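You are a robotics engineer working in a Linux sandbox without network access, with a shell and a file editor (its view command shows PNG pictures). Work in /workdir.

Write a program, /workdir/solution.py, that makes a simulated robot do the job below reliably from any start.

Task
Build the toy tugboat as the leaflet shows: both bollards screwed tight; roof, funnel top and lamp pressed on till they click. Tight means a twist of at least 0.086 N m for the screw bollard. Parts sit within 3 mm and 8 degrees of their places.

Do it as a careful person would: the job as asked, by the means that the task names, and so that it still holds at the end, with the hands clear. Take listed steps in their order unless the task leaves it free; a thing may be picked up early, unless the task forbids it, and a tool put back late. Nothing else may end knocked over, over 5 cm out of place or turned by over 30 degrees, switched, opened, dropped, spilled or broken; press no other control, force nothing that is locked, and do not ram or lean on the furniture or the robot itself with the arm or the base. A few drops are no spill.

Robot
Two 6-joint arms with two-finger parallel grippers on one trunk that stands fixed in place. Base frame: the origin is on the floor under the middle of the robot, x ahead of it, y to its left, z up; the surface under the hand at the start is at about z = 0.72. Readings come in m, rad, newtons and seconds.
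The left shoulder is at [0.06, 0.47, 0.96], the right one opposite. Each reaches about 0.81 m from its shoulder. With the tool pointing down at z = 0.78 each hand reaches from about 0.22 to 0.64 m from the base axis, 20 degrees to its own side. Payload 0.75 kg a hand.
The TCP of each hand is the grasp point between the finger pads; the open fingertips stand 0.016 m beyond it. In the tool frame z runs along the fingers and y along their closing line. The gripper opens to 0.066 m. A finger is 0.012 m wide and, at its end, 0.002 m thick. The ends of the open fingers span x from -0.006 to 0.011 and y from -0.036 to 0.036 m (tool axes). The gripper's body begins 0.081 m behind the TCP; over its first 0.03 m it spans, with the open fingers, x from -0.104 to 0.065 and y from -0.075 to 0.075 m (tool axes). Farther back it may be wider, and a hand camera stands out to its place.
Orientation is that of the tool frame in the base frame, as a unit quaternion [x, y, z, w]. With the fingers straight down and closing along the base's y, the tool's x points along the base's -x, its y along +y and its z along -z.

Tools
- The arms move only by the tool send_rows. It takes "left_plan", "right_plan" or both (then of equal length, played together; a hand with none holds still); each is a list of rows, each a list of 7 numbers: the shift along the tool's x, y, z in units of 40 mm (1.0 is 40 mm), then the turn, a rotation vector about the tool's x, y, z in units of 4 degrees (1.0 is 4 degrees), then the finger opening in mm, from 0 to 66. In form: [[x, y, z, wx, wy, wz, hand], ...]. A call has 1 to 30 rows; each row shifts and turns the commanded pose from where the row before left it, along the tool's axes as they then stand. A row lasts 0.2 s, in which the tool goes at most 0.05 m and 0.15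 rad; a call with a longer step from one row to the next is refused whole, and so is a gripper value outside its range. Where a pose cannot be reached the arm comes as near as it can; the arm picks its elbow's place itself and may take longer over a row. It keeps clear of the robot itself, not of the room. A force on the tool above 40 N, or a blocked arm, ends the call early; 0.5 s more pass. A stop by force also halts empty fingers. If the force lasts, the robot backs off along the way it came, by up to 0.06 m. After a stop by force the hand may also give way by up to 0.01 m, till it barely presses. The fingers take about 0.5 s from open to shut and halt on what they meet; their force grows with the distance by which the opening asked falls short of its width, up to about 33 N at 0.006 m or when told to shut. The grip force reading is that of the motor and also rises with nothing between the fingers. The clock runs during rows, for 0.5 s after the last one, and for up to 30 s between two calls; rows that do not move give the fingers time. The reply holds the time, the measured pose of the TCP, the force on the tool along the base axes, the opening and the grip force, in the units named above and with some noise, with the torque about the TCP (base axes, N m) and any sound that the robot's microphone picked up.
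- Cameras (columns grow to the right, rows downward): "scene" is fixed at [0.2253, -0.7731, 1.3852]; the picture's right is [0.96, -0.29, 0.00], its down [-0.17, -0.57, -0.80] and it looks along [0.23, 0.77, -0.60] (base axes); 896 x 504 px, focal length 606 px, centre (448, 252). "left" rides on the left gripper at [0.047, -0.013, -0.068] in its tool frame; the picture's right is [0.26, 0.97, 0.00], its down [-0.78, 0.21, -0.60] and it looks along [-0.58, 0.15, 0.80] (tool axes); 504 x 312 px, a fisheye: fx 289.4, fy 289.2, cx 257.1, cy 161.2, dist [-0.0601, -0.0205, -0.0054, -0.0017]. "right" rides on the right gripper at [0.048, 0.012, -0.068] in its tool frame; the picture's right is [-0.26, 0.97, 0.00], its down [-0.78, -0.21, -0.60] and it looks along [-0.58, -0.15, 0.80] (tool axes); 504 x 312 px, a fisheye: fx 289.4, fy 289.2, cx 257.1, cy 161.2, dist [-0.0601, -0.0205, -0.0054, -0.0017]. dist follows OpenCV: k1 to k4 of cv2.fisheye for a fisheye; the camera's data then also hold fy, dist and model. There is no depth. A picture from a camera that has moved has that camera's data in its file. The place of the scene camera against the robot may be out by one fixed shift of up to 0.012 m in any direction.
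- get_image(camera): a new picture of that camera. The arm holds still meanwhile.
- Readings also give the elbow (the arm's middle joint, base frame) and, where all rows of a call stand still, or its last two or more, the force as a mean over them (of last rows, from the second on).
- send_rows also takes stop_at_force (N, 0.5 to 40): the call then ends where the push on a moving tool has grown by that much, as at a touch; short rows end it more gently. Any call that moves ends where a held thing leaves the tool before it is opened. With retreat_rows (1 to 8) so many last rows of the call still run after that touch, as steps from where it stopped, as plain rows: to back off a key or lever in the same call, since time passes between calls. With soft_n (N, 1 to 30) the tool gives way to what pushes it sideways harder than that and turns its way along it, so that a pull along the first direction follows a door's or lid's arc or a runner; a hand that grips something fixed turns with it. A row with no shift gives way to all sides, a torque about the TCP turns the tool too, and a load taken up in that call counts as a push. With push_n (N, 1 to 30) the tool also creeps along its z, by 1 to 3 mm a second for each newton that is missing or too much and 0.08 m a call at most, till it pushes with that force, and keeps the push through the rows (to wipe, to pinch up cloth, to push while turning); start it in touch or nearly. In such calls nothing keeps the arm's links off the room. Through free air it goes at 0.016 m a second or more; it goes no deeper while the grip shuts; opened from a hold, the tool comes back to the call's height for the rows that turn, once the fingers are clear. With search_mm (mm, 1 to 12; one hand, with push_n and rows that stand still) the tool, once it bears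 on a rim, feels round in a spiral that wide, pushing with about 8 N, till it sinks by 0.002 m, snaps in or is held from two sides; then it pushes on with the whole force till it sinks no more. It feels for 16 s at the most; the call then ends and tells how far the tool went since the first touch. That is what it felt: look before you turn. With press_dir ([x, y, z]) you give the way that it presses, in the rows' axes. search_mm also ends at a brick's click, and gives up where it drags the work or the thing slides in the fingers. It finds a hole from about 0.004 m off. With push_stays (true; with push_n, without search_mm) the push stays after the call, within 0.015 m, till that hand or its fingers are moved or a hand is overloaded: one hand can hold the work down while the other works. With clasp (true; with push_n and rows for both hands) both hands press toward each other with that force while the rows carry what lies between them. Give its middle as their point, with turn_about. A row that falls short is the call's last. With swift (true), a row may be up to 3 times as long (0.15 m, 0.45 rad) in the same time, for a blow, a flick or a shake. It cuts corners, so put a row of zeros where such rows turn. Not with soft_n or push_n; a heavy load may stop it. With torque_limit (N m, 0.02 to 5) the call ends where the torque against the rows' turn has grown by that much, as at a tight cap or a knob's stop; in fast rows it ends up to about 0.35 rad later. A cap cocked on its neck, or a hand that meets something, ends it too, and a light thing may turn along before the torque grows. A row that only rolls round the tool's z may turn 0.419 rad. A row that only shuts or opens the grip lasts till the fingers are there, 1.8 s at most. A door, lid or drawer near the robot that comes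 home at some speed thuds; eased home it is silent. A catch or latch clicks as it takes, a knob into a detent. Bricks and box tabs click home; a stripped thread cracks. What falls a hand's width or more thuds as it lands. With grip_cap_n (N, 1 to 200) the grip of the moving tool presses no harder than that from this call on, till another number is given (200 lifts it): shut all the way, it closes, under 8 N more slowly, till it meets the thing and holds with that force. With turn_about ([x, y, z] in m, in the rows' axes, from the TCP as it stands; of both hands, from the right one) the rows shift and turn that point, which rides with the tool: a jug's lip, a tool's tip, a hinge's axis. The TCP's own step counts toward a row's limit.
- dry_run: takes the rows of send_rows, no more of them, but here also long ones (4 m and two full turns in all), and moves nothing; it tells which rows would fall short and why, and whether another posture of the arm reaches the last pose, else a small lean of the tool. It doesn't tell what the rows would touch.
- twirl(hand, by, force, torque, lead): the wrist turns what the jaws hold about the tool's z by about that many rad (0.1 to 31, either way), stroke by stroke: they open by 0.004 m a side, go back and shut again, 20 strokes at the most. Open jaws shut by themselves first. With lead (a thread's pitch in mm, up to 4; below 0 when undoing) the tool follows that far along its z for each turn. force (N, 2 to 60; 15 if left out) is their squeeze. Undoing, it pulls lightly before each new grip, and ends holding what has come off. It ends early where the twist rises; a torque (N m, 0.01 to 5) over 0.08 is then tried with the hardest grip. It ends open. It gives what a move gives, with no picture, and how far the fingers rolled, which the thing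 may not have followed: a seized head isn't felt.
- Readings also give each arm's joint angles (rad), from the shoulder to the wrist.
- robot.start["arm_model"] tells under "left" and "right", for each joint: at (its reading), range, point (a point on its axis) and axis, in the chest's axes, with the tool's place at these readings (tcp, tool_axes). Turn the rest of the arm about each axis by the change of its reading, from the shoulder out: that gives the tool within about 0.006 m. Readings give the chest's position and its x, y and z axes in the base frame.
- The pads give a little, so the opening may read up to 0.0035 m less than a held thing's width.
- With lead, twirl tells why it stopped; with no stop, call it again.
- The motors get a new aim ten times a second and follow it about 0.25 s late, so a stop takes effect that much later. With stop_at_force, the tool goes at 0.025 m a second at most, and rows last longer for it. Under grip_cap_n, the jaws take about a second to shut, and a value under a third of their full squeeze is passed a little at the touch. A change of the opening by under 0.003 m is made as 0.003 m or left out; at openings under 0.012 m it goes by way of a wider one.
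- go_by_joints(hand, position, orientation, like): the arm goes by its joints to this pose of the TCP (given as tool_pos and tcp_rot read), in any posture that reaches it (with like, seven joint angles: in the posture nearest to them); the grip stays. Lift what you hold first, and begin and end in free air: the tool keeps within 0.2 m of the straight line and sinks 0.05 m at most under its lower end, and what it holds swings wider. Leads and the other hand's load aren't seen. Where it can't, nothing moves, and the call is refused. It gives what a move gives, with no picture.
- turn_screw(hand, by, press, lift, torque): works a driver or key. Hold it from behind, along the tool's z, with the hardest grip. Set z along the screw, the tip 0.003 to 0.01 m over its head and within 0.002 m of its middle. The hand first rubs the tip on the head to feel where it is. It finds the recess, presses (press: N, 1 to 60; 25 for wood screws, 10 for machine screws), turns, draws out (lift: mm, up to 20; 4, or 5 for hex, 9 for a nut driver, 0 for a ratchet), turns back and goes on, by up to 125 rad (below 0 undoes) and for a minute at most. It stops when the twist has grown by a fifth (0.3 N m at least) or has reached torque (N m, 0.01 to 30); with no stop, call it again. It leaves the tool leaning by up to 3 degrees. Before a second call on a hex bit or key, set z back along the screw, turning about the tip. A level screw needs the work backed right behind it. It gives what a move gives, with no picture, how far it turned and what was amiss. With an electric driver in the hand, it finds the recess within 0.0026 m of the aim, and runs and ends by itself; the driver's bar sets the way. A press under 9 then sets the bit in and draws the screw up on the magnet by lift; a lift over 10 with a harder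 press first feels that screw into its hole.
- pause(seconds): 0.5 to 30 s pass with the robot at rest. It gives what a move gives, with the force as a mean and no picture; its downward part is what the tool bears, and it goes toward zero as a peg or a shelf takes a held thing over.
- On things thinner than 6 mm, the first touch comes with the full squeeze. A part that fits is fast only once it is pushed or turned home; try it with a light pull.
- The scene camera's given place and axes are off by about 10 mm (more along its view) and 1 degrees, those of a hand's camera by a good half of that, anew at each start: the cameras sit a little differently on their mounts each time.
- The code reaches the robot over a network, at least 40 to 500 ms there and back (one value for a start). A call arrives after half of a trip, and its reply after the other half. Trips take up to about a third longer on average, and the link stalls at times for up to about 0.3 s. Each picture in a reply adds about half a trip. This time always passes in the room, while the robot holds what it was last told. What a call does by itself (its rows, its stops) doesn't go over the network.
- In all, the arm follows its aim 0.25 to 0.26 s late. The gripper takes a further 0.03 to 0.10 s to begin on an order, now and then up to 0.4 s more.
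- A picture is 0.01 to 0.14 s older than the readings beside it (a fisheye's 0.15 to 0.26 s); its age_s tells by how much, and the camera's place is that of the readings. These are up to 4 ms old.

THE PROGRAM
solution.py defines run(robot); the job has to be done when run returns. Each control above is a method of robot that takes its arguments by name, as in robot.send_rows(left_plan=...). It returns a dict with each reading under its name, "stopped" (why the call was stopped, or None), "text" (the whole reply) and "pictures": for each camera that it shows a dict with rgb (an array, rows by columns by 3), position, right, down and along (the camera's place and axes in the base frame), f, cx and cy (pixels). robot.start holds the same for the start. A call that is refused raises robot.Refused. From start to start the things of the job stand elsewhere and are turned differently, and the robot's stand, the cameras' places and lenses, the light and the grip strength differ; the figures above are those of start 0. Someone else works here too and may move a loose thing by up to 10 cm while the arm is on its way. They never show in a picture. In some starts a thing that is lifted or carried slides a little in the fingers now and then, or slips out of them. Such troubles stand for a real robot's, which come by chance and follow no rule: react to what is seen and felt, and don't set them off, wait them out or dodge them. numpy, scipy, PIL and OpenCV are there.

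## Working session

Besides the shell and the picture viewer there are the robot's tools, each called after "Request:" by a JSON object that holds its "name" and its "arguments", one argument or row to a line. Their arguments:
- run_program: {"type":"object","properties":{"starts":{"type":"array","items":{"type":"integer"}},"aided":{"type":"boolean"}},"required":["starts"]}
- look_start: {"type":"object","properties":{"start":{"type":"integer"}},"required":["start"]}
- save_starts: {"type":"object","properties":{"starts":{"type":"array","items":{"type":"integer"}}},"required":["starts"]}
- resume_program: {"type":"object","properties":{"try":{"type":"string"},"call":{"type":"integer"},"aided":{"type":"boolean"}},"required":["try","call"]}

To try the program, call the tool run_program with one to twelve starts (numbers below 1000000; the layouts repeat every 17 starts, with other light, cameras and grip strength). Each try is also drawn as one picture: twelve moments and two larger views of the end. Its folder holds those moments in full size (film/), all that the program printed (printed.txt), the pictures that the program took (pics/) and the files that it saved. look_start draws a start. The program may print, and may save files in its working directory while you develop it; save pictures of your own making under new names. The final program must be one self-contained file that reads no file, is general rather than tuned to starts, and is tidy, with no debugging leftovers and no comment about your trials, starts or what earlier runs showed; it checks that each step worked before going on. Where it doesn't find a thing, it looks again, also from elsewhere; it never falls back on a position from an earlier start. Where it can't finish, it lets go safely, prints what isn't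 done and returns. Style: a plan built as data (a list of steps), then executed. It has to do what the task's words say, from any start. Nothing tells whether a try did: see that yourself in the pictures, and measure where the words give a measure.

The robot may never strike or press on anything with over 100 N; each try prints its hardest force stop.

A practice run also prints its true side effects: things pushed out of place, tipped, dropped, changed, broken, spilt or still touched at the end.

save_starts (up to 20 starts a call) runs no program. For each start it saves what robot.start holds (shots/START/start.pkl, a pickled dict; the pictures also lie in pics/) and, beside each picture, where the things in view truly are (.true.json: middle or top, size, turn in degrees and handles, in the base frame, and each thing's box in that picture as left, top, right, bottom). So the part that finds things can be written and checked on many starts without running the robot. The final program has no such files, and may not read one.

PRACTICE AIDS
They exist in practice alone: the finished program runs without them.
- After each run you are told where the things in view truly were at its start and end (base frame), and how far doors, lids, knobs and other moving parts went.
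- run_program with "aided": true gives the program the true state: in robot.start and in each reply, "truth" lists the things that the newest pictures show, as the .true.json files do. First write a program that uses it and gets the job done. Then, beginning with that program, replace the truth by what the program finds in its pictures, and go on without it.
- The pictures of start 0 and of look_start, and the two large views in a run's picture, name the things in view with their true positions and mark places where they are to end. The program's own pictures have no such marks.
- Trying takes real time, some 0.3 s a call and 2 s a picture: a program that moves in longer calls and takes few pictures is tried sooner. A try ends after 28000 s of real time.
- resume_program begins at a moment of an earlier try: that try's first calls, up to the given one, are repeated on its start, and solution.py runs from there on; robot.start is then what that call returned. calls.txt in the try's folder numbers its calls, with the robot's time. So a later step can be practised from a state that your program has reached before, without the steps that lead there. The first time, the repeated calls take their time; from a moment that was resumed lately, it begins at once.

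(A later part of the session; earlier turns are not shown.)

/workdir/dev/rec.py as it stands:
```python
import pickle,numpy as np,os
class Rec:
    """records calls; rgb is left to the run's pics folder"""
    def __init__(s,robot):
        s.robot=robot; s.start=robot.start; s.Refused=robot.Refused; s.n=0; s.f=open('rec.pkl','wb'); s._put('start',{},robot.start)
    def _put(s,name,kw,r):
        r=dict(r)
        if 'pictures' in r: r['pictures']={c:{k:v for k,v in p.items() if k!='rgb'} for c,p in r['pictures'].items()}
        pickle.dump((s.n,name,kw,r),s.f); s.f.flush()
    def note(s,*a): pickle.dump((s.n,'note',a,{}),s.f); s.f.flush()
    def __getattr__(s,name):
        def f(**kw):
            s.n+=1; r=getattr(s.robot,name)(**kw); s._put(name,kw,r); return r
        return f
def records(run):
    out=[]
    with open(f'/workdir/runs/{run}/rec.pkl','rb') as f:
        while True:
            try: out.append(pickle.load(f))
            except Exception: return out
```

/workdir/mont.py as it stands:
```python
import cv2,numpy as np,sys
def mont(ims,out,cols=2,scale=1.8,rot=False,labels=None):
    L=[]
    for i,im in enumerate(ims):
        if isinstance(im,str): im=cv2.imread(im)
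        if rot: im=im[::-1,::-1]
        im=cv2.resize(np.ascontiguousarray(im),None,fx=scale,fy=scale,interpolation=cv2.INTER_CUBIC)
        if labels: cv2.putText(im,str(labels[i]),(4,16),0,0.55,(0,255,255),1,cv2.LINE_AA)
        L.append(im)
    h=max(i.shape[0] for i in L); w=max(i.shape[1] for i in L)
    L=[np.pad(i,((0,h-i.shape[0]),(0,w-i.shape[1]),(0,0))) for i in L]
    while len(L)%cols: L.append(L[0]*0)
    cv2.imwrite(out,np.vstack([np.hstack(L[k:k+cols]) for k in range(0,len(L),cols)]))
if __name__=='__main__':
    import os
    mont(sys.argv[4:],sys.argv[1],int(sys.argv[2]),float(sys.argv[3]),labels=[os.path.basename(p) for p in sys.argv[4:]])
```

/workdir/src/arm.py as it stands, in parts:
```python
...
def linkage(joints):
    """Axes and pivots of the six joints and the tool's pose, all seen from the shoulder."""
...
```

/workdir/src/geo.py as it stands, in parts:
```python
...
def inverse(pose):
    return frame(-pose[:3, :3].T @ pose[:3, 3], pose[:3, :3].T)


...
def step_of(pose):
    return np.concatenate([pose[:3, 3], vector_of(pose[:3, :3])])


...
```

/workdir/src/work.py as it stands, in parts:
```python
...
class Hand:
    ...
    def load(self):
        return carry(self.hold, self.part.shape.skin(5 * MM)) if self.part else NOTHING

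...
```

```bash
cd /workdir/runs/013_start2; cut -c1-130 log.txt | awk 'NR%1==0' | head -20; python3 - <<'EOF'
import pickle,numpy as np
np.set_printoptions(linewidth=220,precision=0,suppress=True,formatter={'float':lambda v:f'{v:.1f}'})
D=pickle.load(open('D.pkl','rb'))
for tag in dict.fromkeys(d[0] for d in D):
    E=[d for d in D if d[0]==tag]; lag=np.array([d[4]-d[1][-1] for d in E])*1e3; dq=np.array([d[4]-d[2] for d in E])*1e3
    if tag.startswith('stair'):
        j=int(tag[-1]); print(tag,'dq',dq[:,j],'\n   lag',lag[:,j],'\n   others std',dq.std(0))
    else: print(tag,'lag mean',lag.mean(0),'std',lag.std(0),'dq std',dq.std(0)[:3],'q5',lag[:,4])
EOF
```

```text
 311 1.20 0.22 every row is in reach
 312 1.20 0.26 every row is in reach
 313 1.20 0.30 every row is in reach
 314 1.20 0.34 every row is in reach
 315 1.20 0.60 every row is in reach
 316 1.23 0.22 every row is in reach
 317 1.23 0.26 every row is in reach
 318 1.23 0.30 every row is in reach
 319 1.23 0.34 every row is in reach
 320 1.23 0.60 left hand would fall short: row 1 (row 1: joint 2 at its end (1 is at the shoulder); short by 0.005 m and 0.0 rad; 
 321 1.25 0.22 every row is in reach
 322 1.25 0.26 every row is in reach
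 323 1.25 0.30 every row is in reach
 324 1.25 0.34 every row is in reach
 325 1.25 0.60 left hand would fall short: row 1 (row 1: joint 2 at its end (1 is at the shoulder); short by 0.011 m and 0.0 rad; 
 326 1.27 0.22 every row is in reach
 327 1.27 0.26 every row is in reach
 328 1.27 0.30 left hand would fall short: row 1 (row 1: joint 2 at its end (1 is at the shoulder); short by 0.005 m and 0.017 rad
 329 1.27 0.34 left hand would fall short: row 1 (row 1: joint 2 at its end (1 is at the shoulder); short by 0.006 m and 0.0 rad; 
 330 1.27 0.60 left hand would fall short: row 1 (row 1: joint 2 at its end (1 is at the shoulder); short by 0.016 m and 0.017 rad
stair4 dq [-0.3 -0.3 -2.2 11.3 0.2 0.0 -0.5 11.7 -0.1 -0.1 -0.1 1.6 0.6 0.8 -0.1 12.1 0.1 -0.1 0.1 -0.1 0.1 -0.1 -7.0 0.7 -0.1 -0.2 -12.4 -1.7 -0.0 4.7 2.9 -11.3 -0.1 -0.4 -1.4 0.7] 
   lag [0.1 -2.2 -6.4 2.9 1.1 -0.8 -3.4 6.3 4.2 2.2 0.1 -0.4 -1.7 -3.0 -5.0 5.0 3.1 1.1 3.2 5.1 7.2 9.1 4.1 6.8 8.7 10.6 0.1 0.4 2.4 9.2 14.1 4.8 6.7 8.3 8.9 11.6] 
   others std [0.2 0.3 1.1 1.1 4.7 0.7]
stair3 dq [0.0 -0.0 0.0 6.0 -0.0 0.3 12.1 0.8 -0.0 0.0 1.2 5.8 -0.7 0.2 0.5 -0.4 5.3 1.0 0.0 0.2 -0.0 -0.0 -6.8 0.5 0.0 0.0 -0.0 -6.8 -0.0 0.0 -4.5 0.0 -4.7 -0.9 0.0 -4.5] 
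   lag [-3.4 -5.4 -7.4 -3.3 -5.3 -7.0 3.1 2.0 -0.0 -2.0 -2.8 1.0 -1.8 -3.5 -5.0 -7.4 -4.1 -5.1 -3.1 -0.9 1.1 3.1 -1.7 0.8 2.8 4.8 6.8 2.0 4.0 6.0 3.5 5.5 2.8 4.0 6.0 3.5] 
   others std [0.2 0.4 0.8 3.4 1.6 0.9]
stair0 dq [0.2 0.3 -0.2 0.1 3.0 1.3 3.8 1.7 1.7 0.8 2.9 1.2 0.5 1.1 4.4 1.0 2.3 3.6 0.0 0.1 -0.0 0.0 -0.2 -0.0 -2.8 -0.7 -2.7 -1.1 -1.3 -4.4 -0.4 -3.2 -2.1 0.2 -2.2 -1.9] 
   lag [-2.0 -3.7 -5.9 -7.7 -6.8 -7.5 -5.6 -5.9 -6.2 -7.4 -6.5 -7.3 -8.9 -9.8 -7.4 -8.4 -8.1 -6.5 -4.5 -2.4 -0.4 1.6 3.4 5.4 4.6 5.9 5.2 6.2 6.9 4.5 6.1 4.9 4.8 7.0 6.8 6.9] 
   others std [2.0 0.4 0.6 1.4 2.3 0.8]
stair1 dq [0.1 -0.4 0.8 2.7 2.4 1.7 9.8 0.4 -0.1 3.4 1.7 3.0 1.2 7.2 2.0 4.9 0.4 5.3 0.1 0.4 -0.2 0.4 0.2 0.2 -0.3 -0.3 -1.4 -0.2 0.2 -7.6 -0.1 -6.0 -0.3 -7.8 -1.0 -1.1] 
   lag [16.7 13.2 11.0 10.7 10.1 8.8 15.6 13.0 10.0 10.4 9.1 9.1 7.3 11.5 10.6 12.4 9.9 12.1 15.3 18.7 21.4 24.8 28.0 31.3 34.0 36.6 38.2 41.0 44.2 39.6 42.5 39.6 42.3 37.4 39.5 41.3] 
   others std [0.3 3.3 0.9 2.4 4.1 1.4]
stair2 dq [-0.3 2.7 8.0 0.8 -0.2 3.1 13.7 -0.5 3.8 6.8 -0.2 0.1 5.0 0.4 2.4 6.5 3.1 -0.7 0.1 0.2 -0.2 -3.1 -8.1 0.0 -3.9 -2.9 -6.1 -4.2 -0.5 -3.2 -0.9 -0.8 -3.4 -8.7 -1.8 -1.7] 
   lag [1.8 1.5 6.4 4.2 1.0 1.1 11.8 8.3 9.1 12.9 9.7 6.7 8.7 6.1 5.5 9.0 9.1 5.5 8.6 11.8 14.6 14.5 9.4 12.5 11.6 11.7 8.6 7.4 9.9 9.7 11.8 14.0 13.6 7.9 9.2 10.5] 
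   others std [0.3 0.7 4.3 0.9 4.5 0.4]
step lag mean [0.3 26.4 8.4 -1.1 4.9 1.1] std [0.2 0.5 1.7 3.3 4.0 5.7] dq std [0.3 0.5 1.0] q5 [0.5 3.4 -2.0 9.6 3.6 10.3 2.8 9.9 1.1 9.8 5.6 9.2 4.0 1.5]
ramp lag mean [0.2 24.6 8.4 -0.5 3.6 0.1] std [0.2 0.6 1.5 3.7 4.7 5.3] dq std [0.4 0.5 1.1] q5 [7.8 -3.0 5.8 5.1 -1.3 -0.4 3.6 -2.5 4.0 2.8 7.5 13.1 -0.9 9.2]
step+wait lag mean [0.2 23.3 4.7 -0.3 6.0 1.7] std [0.2 0.4 1.4 3.0 4.3 4.9] dq std [0.3 0.4 1.2] q5 [4.4 9.2 8.5 10.5 8.4 4.8 2.6 9.8 -4.0 11.4 4.1 4.1 0.2 10.0]
dither12 lag mean [0.5 22.7 6.9 -1.8 1.6 -0.3] std [0.3 0.4 1.0 1.5 2.7 1.7] dq std [0.4 0.6 0.9] q5 [1.3 4.3 -0.4 1.2 4.4 7.1 0.6 1.9 -4.3 -0.3 2.2 2.7 -0.8 3.2]
dither25 lag mean [1.0 22.9 10.4 -2.1 -2.0 1.2] std [0.4 0.4 3.4 1.8 3.7 1.9] dq std [0.3 0.5 3.1] q5 [5.0 1.5 -2.6 -0.7 -0.7 -5.9 2.8 1.3 -2.8 -4.6 -8.9 -5.1 -2.4 -4.8]
slow20 lag mean [1.1 23.2 12.3 -2.6 -6.8 1.3] std [0.2 0.3 2.9 2.8 4.0 2.7] dq std [0.3 0.4 2.0] q5 [-5.0 -1.0 -9.0 -7.8 -6.8 -0.9 -9.8 -12.8 -2.9 -12.4 -7.2 -10.1 -9.0 -0.6]
pulse lag mean [0.9 22.8 16.1 -4.8 -10.6 -2.7] std [0.2 0.4 2.1 2.1 3.2 3.2] dq std [0.2 0.5 1.4] q5 [-10.5 -10.4 -12.8 -13.5 -12.0 -5.2 -14.4 -14.9 -7.8 -7.5 -10.4 -8.2 -15.5 -5.9]
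pulse40 lag mean [0.8 23.1 14.4 -3.8 -12.5 -3.6] std [0.3 0.4 2.0 1.6 4.0 2.1] dq std [0.3 0.4 2.0] q5 [-11.2 -13.7 -13.4 -13.9 -13.3 -10.5 -8.0 -12.7 -15.2 -8.5 -3.9 -11.9 -16.8 -21.2]
all lag mean [1.4 29.1 15.6 -2.2 -13.1 1.8] std [0.8 2.4 4.0 2.1 2.5 2.2] dq std [5.4 3.9 7.3] q5 [-10.3 -16.3 -15.5 -15.5 -13.5 -10.5 -15.3 -13.0 -7.1 -13.4 -14.2 -15.2 -12.6 -11.4]
```

```bash
cd /workdir/dev; python3 - <<'EOF'
from data import *
np.set_printoptions(formatter={'float':lambda v:f'{v:5.1f}'})
D=pickle.load(open('../runs/013_start2/D.pkl','rb'))
print(D[0][2])
for tag,n in (('stair4',36),('stair1',18),('stair0',14)):
  print(tag)
  for d in [d for d in D if d[0]==tag][:n]:
    T0,T1,A=linkage(d[2])[2],linkage(d[4])[2],linkage(d[1][-1])[2]
    print((d[4]-d[2])*1e3,'lag',(d[4]-d[1][-1])*1e3,'tool step',step_of(inverse(T0)@T1)*1e3)
R=records('013_start2'); print(R[20][2],R[20][3]['text'])
EOF
```

```text
[ -0.7   0.6   1.2   0.0   1.0  -0.1]
stair4
[ -0.1   0.4  -0.7  -0.0  -0.3  -0.1] lag [  5.0  10.7  18.2  -3.0   0.1  -6.4] tool step [ -0.2  -0.1   0.1   0.1  -0.5   0.0]
[ -0.2   0.2  -0.6   0.1  -0.3   0.2] lag [  4.8  10.9  17.5  -3.0  -2.2  -6.1] tool step [ -0.2  -0.1  -0.0   0.1  -0.7   0.4]
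[  0.1   0.1   0.2   0.0  -2.2   0.9] lag [  4.9  11.1  17.7  -3.0  -6.4  -5.2] tool step [ -0.4   0.0   0.1   0.2  -1.9   0.8]
[ -0.0   0.3  -1.1   3.5  11.3   1.5] lag [  4.9  11.3  16.6   0.5   2.9  -3.7] tool step [  1.8   0.8  -0.2  -4.3  10.0   3.3]
[ -0.1   1.0  -1.2  -0.0   0.2  -0.1] lag [  4.8  12.4  15.4   0.5   1.1  -3.8] tool step [ -0.1  -0.1   0.2   0.1   0.1   0.0]
[ -0.1  -0.0  -0.3  -0.0   0.0  -0.1] lag [  4.6  12.3  15.2   0.5  -0.8  -3.9] tool step [ -0.1  -0.1  -0.1   0.1  -0.2   0.0]
[ -0.6   0.2  -0.1   1.2  -0.5  -0.7] lag [  4.0  12.5  15.0   1.7  -3.4  -4.6] tool step [ -0.1  -0.2   0.0  -0.8  -0.7   0.5]
[  0.3   1.4  -5.2  -3.0  11.7  -0.4] lag [  4.3  13.9   9.8  -1.3   6.3  -4.9] tool step [  0.8  -0.2  -0.6   1.4   8.2  -2.4]
[ -0.1   0.1  -0.2  -0.0  -0.1  -0.1] lag [  4.2  14.1   9.6  -1.3   4.2  -5.0] tool step [ -0.1  -0.1   0.0   0.1  -0.2   0.0]
[ -0.2   0.1  -0.2   0.2  -0.1   1.0] lag [  4.0  14.2   9.4  -1.1   2.2  -4.0] tool step [ -0.1  -0.1   0.0  -0.1  -0.2   1.3]
[ -0.1   0.1  -0.2  -0.0  -0.1  -0.1] lag [  3.9  14.3   9.2  -1.2   0.1  -4.1] tool step [ -0.1  -0.1   0.0   0.1  -0.2   0.0]
[ -0.3   0.4   1.6  -2.7   1.6   2.1] lag [  3.6  14.7  10.8  -3.8  -0.4  -2.0] tool step [  1.0  -0.6   0.6   2.0   3.9   1.1]
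[ -0.0  -0.1   0.4  -0.2   0.6   1.2] lag [  3.5  14.6  11.2  -4.0  -1.7  -0.9] tool step [  0.2  -0.0   0.0   0.1   0.9   1.1]
[ -0.1   0.1  -0.3  -0.0   0.8  -0.0] lag [  3.4  14.7  10.9  -4.1  -3.0  -0.9] tool step [  0.1  -0.1  -0.0  -0.0   0.6   0.0]
[ -0.1   0.1  -0.2  -0.0  -0.1  -0.1] lag [  3.3  14.9  10.7  -4.1  -5.0  -1.0] tool step [ -0.1  -0.1   0.0   0.1  -0.2   0.0]
[  0.1  -0.2   0.3   3.0  12.1  -0.9] lag [  3.3  14.6  10.9  -1.0   5.0  -1.8] tool step [  2.4   0.8  -0.1  -4.1  11.7   0.6]
[  0.2   0.4  -0.7  -0.6   0.1   1.7] lag [  3.5  15.1  10.2  -1.7   3.1  -0.2] tool step [ -0.1  -0.0   0.0   0.5  -0.1   1.2]
[ -0.1   0.1  -0.2  -0.0  -0.1  -0.1] lag [  3.4  15.2  10.0  -1.7   1.1  -0.2] tool step [ -0.1  -0.1   0.0   0.1  -0.2   0.0]
[ -0.1  -0.2   0.2  -0.0   0.1  -0.1] lag [  3.3  15.0  10.2  -1.7   3.2  -0.3] tool step [  0.1  -0.1  -0.0   0.0   0.2   0.0]
[ -0.1   0.1  -0.2  -0.0  -0.1  -0.1] lag [  3.1  15.2  10.0  -1.7   5.1  -0.4] tool step [ -0.1  -0.1   0.0   0.1  -0.2   0.0]
[ -0.0  -0.2  -0.0   0.0   0.1   0.0] lag [  3.1  15.0  10.0  -1.7   7.2  -0.4] tool step [ -0.0   0.0  -0.1   0.0  -0.1  -0.0]
[ -0.1   0.1  -0.2  -0.0  -0.1  -0.1] lag [  3.0  15.2   9.8  -1.8   9.1  -0.4] tool step [ -0.1  -0.1   0.0   0.1  -0.2   0.0]
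[ -0.8  -0.1  -0.2   1.5  -7.0  -0.9] lag [  2.2  15.1   9.6  -0.3   4.1  -1.3] tool step [ -1.5  -0.4  -0.1  -0.2  -7.4   0.6]
[ -0.1   0.3  -0.6   0.2   0.7   1.0] lag [  2.1  15.4   9.0  -0.0   6.8  -0.3] tool step [ -0.0  -0.0   0.0  -0.2   0.4   1.2]
[ -0.2   0.1  -0.2   0.2  -0.1  -0.2] lag [  1.9  15.5   8.8   0.2   8.7  -0.5] tool step [ -0.1  -0.1   0.0  -0.1  -0.2   0.1]
[ -0.0   0.3  -0.5  -0.0  -0.2  -0.0] lag [  1.9  15.8   8.3   0.2  10.6  -0.5] tool step [ -0.1  -0.0   0.0   0.0  -0.3   0.0]
[  0.2   0.6  -0.7  -0.8 -12.4  -0.5] lag [  2.1  16.4   7.6  -0.6   0.1  -1.0] tool step [ -2.6  -0.3   0.1   2.1 -12.4  -1.1]
[  0.0  -0.1   0.5  -0.6  -1.7   0.1] lag [  2.2  16.3   8.0  -1.1   0.4  -0.9] tool step [ -0.2  -0.1   0.1   0.6  -1.3  -0.2]
[ -0.1  -0.0   0.3  -0.0  -0.0  -0.1] lag [  2.1  16.3   8.3  -1.2   2.4  -1.0] tool step [  0.1  -0.1   0.1   0.0   0.3   0.0]
[  0.2   0.1  -1.6  -0.9   4.7   0.3] lag [  2.2  16.4   6.7  -2.0   9.2  -0.7] tool step [  0.4   0.0  -0.3   0.3   3.4  -0.4]
[ -0.1   0.0  -3.7  -0.0   2.9   0.0] lag [  2.2  16.5   3.0  -2.0  14.1  -0.6] tool step [ -0.7  -0.1  -0.9   0.1  -0.8  -0.0]
[ -0.6  -0.2  -0.3   1.4 -11.3  -1.4] lag [  1.5  16.2   2.7  -0.6   4.8  -2.1] tool step [ -2.4  -0.4  -0.2   0.4 -11.9  -0.1]
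[  0.0   0.2   0.0   0.0  -0.1  -0.0] lag [  1.5  16.4   2.8  -0.6   6.7  -2.1] tool step [  0.0  -0.0   0.1  -0.0   0.1   0.0]
[  0.2   0.0   0.3  -0.7  -0.4   1.3] lag [  1.8  16.4   3.0  -1.4   8.3  -0.8] tool step [  0.0  -0.0   0.1   0.6  -0.0   0.8]
[ -0.1   0.0  -0.1   0.4  -1.4  -0.2] lag [  1.6  16.4   3.0  -0.9   8.9  -0.9] tool step [ -0.3  -0.0  -0.0  -0.1  -1.5   0.2]
[  0.0   0.3  -0.3  -0.4   0.7   0.1] lag [  1.6  16.7   2.7  -1.4  11.6  -0.8] tool step [  0.1  -0.1   0.1   0.3   0.7  -0.1]
stair1
[ -0.1   0.1  -0.2  -0.0  -0.1  -0.1] lag [  6.8  16.7   6.9  -4.2   4.8  -1.1] tool step [ -0.1  -0.1   0.0   0.1  -0.2   0.0]
[ -0.5  -0.4   1.1   1.8  -2.1  -0.6] lag [  6.3  13.2   8.0  -2.4   2.7  -1.7] tool step [ -0.1  -0.0   0.0  -1.2  -1.6   0.9]
[  0.2   0.8  -0.7   1.7  -3.1   1.1] lag [  6.4  11.0   7.3  -0.7  -0.5  -0.6] tool step [ -0.7   0.3   0.2  -1.1  -3.2   1.9]
[ -0.4   2.7   1.0  -0.4   8.2  -0.5] lag [  6.0  10.7   8.3  -1.1   7.8  -1.1] tool step [  2.7  -0.1   1.7  -0.9  11.9  -0.1]
[ -0.3   2.4  -0.5   0.1  -2.3  -0.2] lag [  5.7  10.1   7.8  -1.0   5.5  -1.3] tool step [ -0.1  -0.2   1.2   0.1  -0.3   0.2]
[  0.2   1.7  -0.4  -0.3  -3.7   1.2] lag [  6.0   8.8   7.4  -1.3   1.8  -0.1] tool step [ -0.5   0.0   0.8   0.5  -2.4   0.9]
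[ -0.4   9.8  -1.4   0.2   5.1  -0.6] lag [  5.5  15.6   6.0  -1.1   6.9  -0.7] tool step [  2.9  -0.1   4.9  -1.5  13.5   0.2]
[ -0.3   0.4   0.2   0.8  -8.9  -0.0] lag [  5.3  13.0   6.2  -0.3  -2.0  -0.8] tool step [ -1.6  -0.2   0.3   0.4  -8.3   0.7]
[ -0.9  -0.1   2.0   3.3  -0.6  -0.3] lag [  4.4  10.0   8.3   3.0  -2.6  -1.1] tool step [  0.6   0.1   0.5  -2.6   1.0   2.4]
[ -0.3   3.4  -0.3  -5.7   5.1   1.4] lag [  4.1  10.4   7.9  -2.6   2.6   0.3] tool step [  1.8  -1.0   1.7   3.9   8.8  -1.2]
[  0.1   1.7   0.3  -0.3   0.3   2.0] lag [  4.2   9.1   8.2  -2.9   2.9   2.3] tool step [  0.6   0.0   1.0   0.0   2.4   1.8]
[ -0.3   3.0   0.6   6.0  -1.5  -4.0] lag [  3.9   9.1   8.8   3.1   1.3  -1.7] tool step [  0.5   0.9   1.7  -5.2   1.4  -0.5]
[ -0.0   1.2  -0.6   0.4  -1.4  -0.2] lag [  3.9   7.3   8.2   3.5  -0.1  -1.9] tool step [ -0.2   0.0   0.5  -0.2  -0.9   0.1]
[  0.2   7.2   0.4  -5.8   4.8   5.0] lag [  4.0  11.5   8.6  -2.3   4.7   3.1] tool step [  2.9  -0.7   3.9   3.5  12.9   2.1]
[ -0.4   2.0  -0.3  -0.1  -2.8  -0.2] lag [  3.6  10.6   8.2  -2.4   1.9   2.9] tool step [ -0.2  -0.3   1.0   0.3  -1.1   0.2]
[ -0.4   4.9   0.3   6.7  -1.3  -3.2] lag [  3.2  12.4   8.5   4.3   0.5  -0.3] tool step [  0.9   0.9   2.7  -5.8   3.1   0.9]
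[ -0.3   0.4  -0.4   0.4  -2.2  -0.3] lag [  2.9   9.9   8.2   4.7  -1.6  -0.6] tool step [ -0.5  -0.2   0.1  -0.0  -2.1   0.2]
[  0.1   5.3   0.7  -3.5   8.0   0.6] lag [  3.1  12.1   8.9   1.2   6.4  -0.0] tool step [  3.2  -0.3   3.0   1.4  14.3  -1.2]
stair0
[  0.2   0.1   0.2  -2.7  -0.5   0.7] lag [ -2.0  18.8   9.4   0.8  -1.0  -1.0] tool step [  0.0  -0.4   0.1   2.3   0.1  -0.9]
[  0.3   0.0   0.1  -0.9  -0.9   1.8] lag [ -3.7  18.9   9.5  -0.2  -1.9   0.8] tool step [ -0.1  -0.0   0.0   0.8  -0.7   1.1]
[ -0.2   0.1   0.0   1.0   0.3  -0.2] lag [ -5.9  19.0   9.5   0.8  -1.6   0.6] tool step [  0.1   0.1   0.1  -0.8   0.4   0.4]
[  0.1   0.5   1.0   0.0  -1.3   0.0] lag [ -7.7  19.5  10.5   0.8  -2.9   0.6] tool step [  0.2   0.1   0.5  -0.1   0.3  -0.0]
[  3.0  -0.4   0.7   0.4   0.3  -0.9] lag [ -6.8  19.1  11.2   1.3  -2.6  -0.3] tool step [  0.0   1.8  -0.0  -1.3   0.5  -3.5]
[  1.3  -0.0   0.4  -0.5   2.4   0.8] lag [ -7.5  19.1  11.7   0.8  -0.2   0.6] tool step [  0.6   0.7   0.1  -0.3   2.9  -0.6]
[  3.8  -0.7   0.4  -0.7   1.3  -0.2] lag [ -5.6  18.4  12.0   0.0   1.1   0.3] tool step [  0.1   2.1  -0.2  -0.6   1.1  -4.3]
[  1.7   0.8  -0.9   0.8  -0.1  -0.2] lag [ -5.9  19.2  11.1   0.9   1.0   0.1] tool step [ -0.3   1.1   0.2  -1.2  -0.4  -1.4]
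[  1.7  -0.7   0.8  -0.6   7.1  -0.3] lag [ -6.2  18.5  11.9   0.2   8.1  -0.2] tool step [  1.5   1.1  -0.1  -0.8   7.3  -2.2]
[  0.8   0.1  -0.4   0.1  -0.1   0.4] lag [ -7.4  18.5  11.5   0.4   8.1   0.2] tool step [ -0.2   0.5  -0.0  -0.3  -0.4  -0.3]
[  2.9   0.3  -0.4   0.1  -1.2  -0.6] lag [ -6.5  18.9  11.1   0.4   6.9  -0.4] tool step [ -0.4   1.6   0.1  -0.8  -1.2  -3.3]
[  1.2  -0.3   0.4  -0.0  -0.9   0.7] lag [ -7.3  18.5  11.5   0.4   6.0   0.3] tool step [ -0.2   0.7  -0.0  -0.2  -0.8  -0.5]
[  0.5   0.7  -2.0   1.8  -1.8  -0.2] lag [ -8.9  19.2   9.5   2.2   4.3   0.1] tool step [ -1.0   0.5  -0.1  -1.3  -3.2   0.3]
[  1.1  -0.3   0.6   0.1  -0.7  -0.5] lag [ -9.8  19.0  10.1   2.4   3.5  -0.4] tool step [ -0.1   0.6   0.0  -0.4  -0.4  -1.5]
{'left_plan': [[0.009918477572873341, 0.001193218156765076, -9.989996670178858e-06, -0.0034217422421744855, 0.028442806955908697, -8.742407169646115e-16, 66.0]]} clock: 20.6
left_tool_pos: [0.4971, 0.102, 0.8978]
left_tcp_rot: [0.295, 0.946, -0.037, 0.131]
left_force: [-1.6, 2.0, -0.4]
left_ft_torque: [-0.02, -0.03, -0.04]
left_opening: 0.0659
left_grip_force: 0.0
left_joint angles: [0.712, 0.642, 0.0, 1.18, -0.04, 1.051, 0.12]
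left_elbow: [0.2318, 0.3209, 1.165]
right_tool_pos: [0.3291, -0.4693, 0.9983]
right_tcp_rot: [0.001, 1.0, 0.001, -0.002]
right_force: [1.5, 0.3, 0.4]
right_ft_torque: [0.02, 0.02, -0.02]
right_opening: 0.0659
right_grip_force: 0.0
right_joint angles: [0.002, -0.271, 0.0, 2.065, 0.002, 1.351, 0.003]
right_elbow: [0.0369, -0.47, 1.2649]
left joints allow a turn about the tool's z of: [3.142, -2.793]
chest position: [0.0001, -0.0001, 0.9599]
chest axes: [[1.0, 0.0, 0.0], [0.0, 1.0, 0.0], [0.0, 0.0, 1.0]]
```

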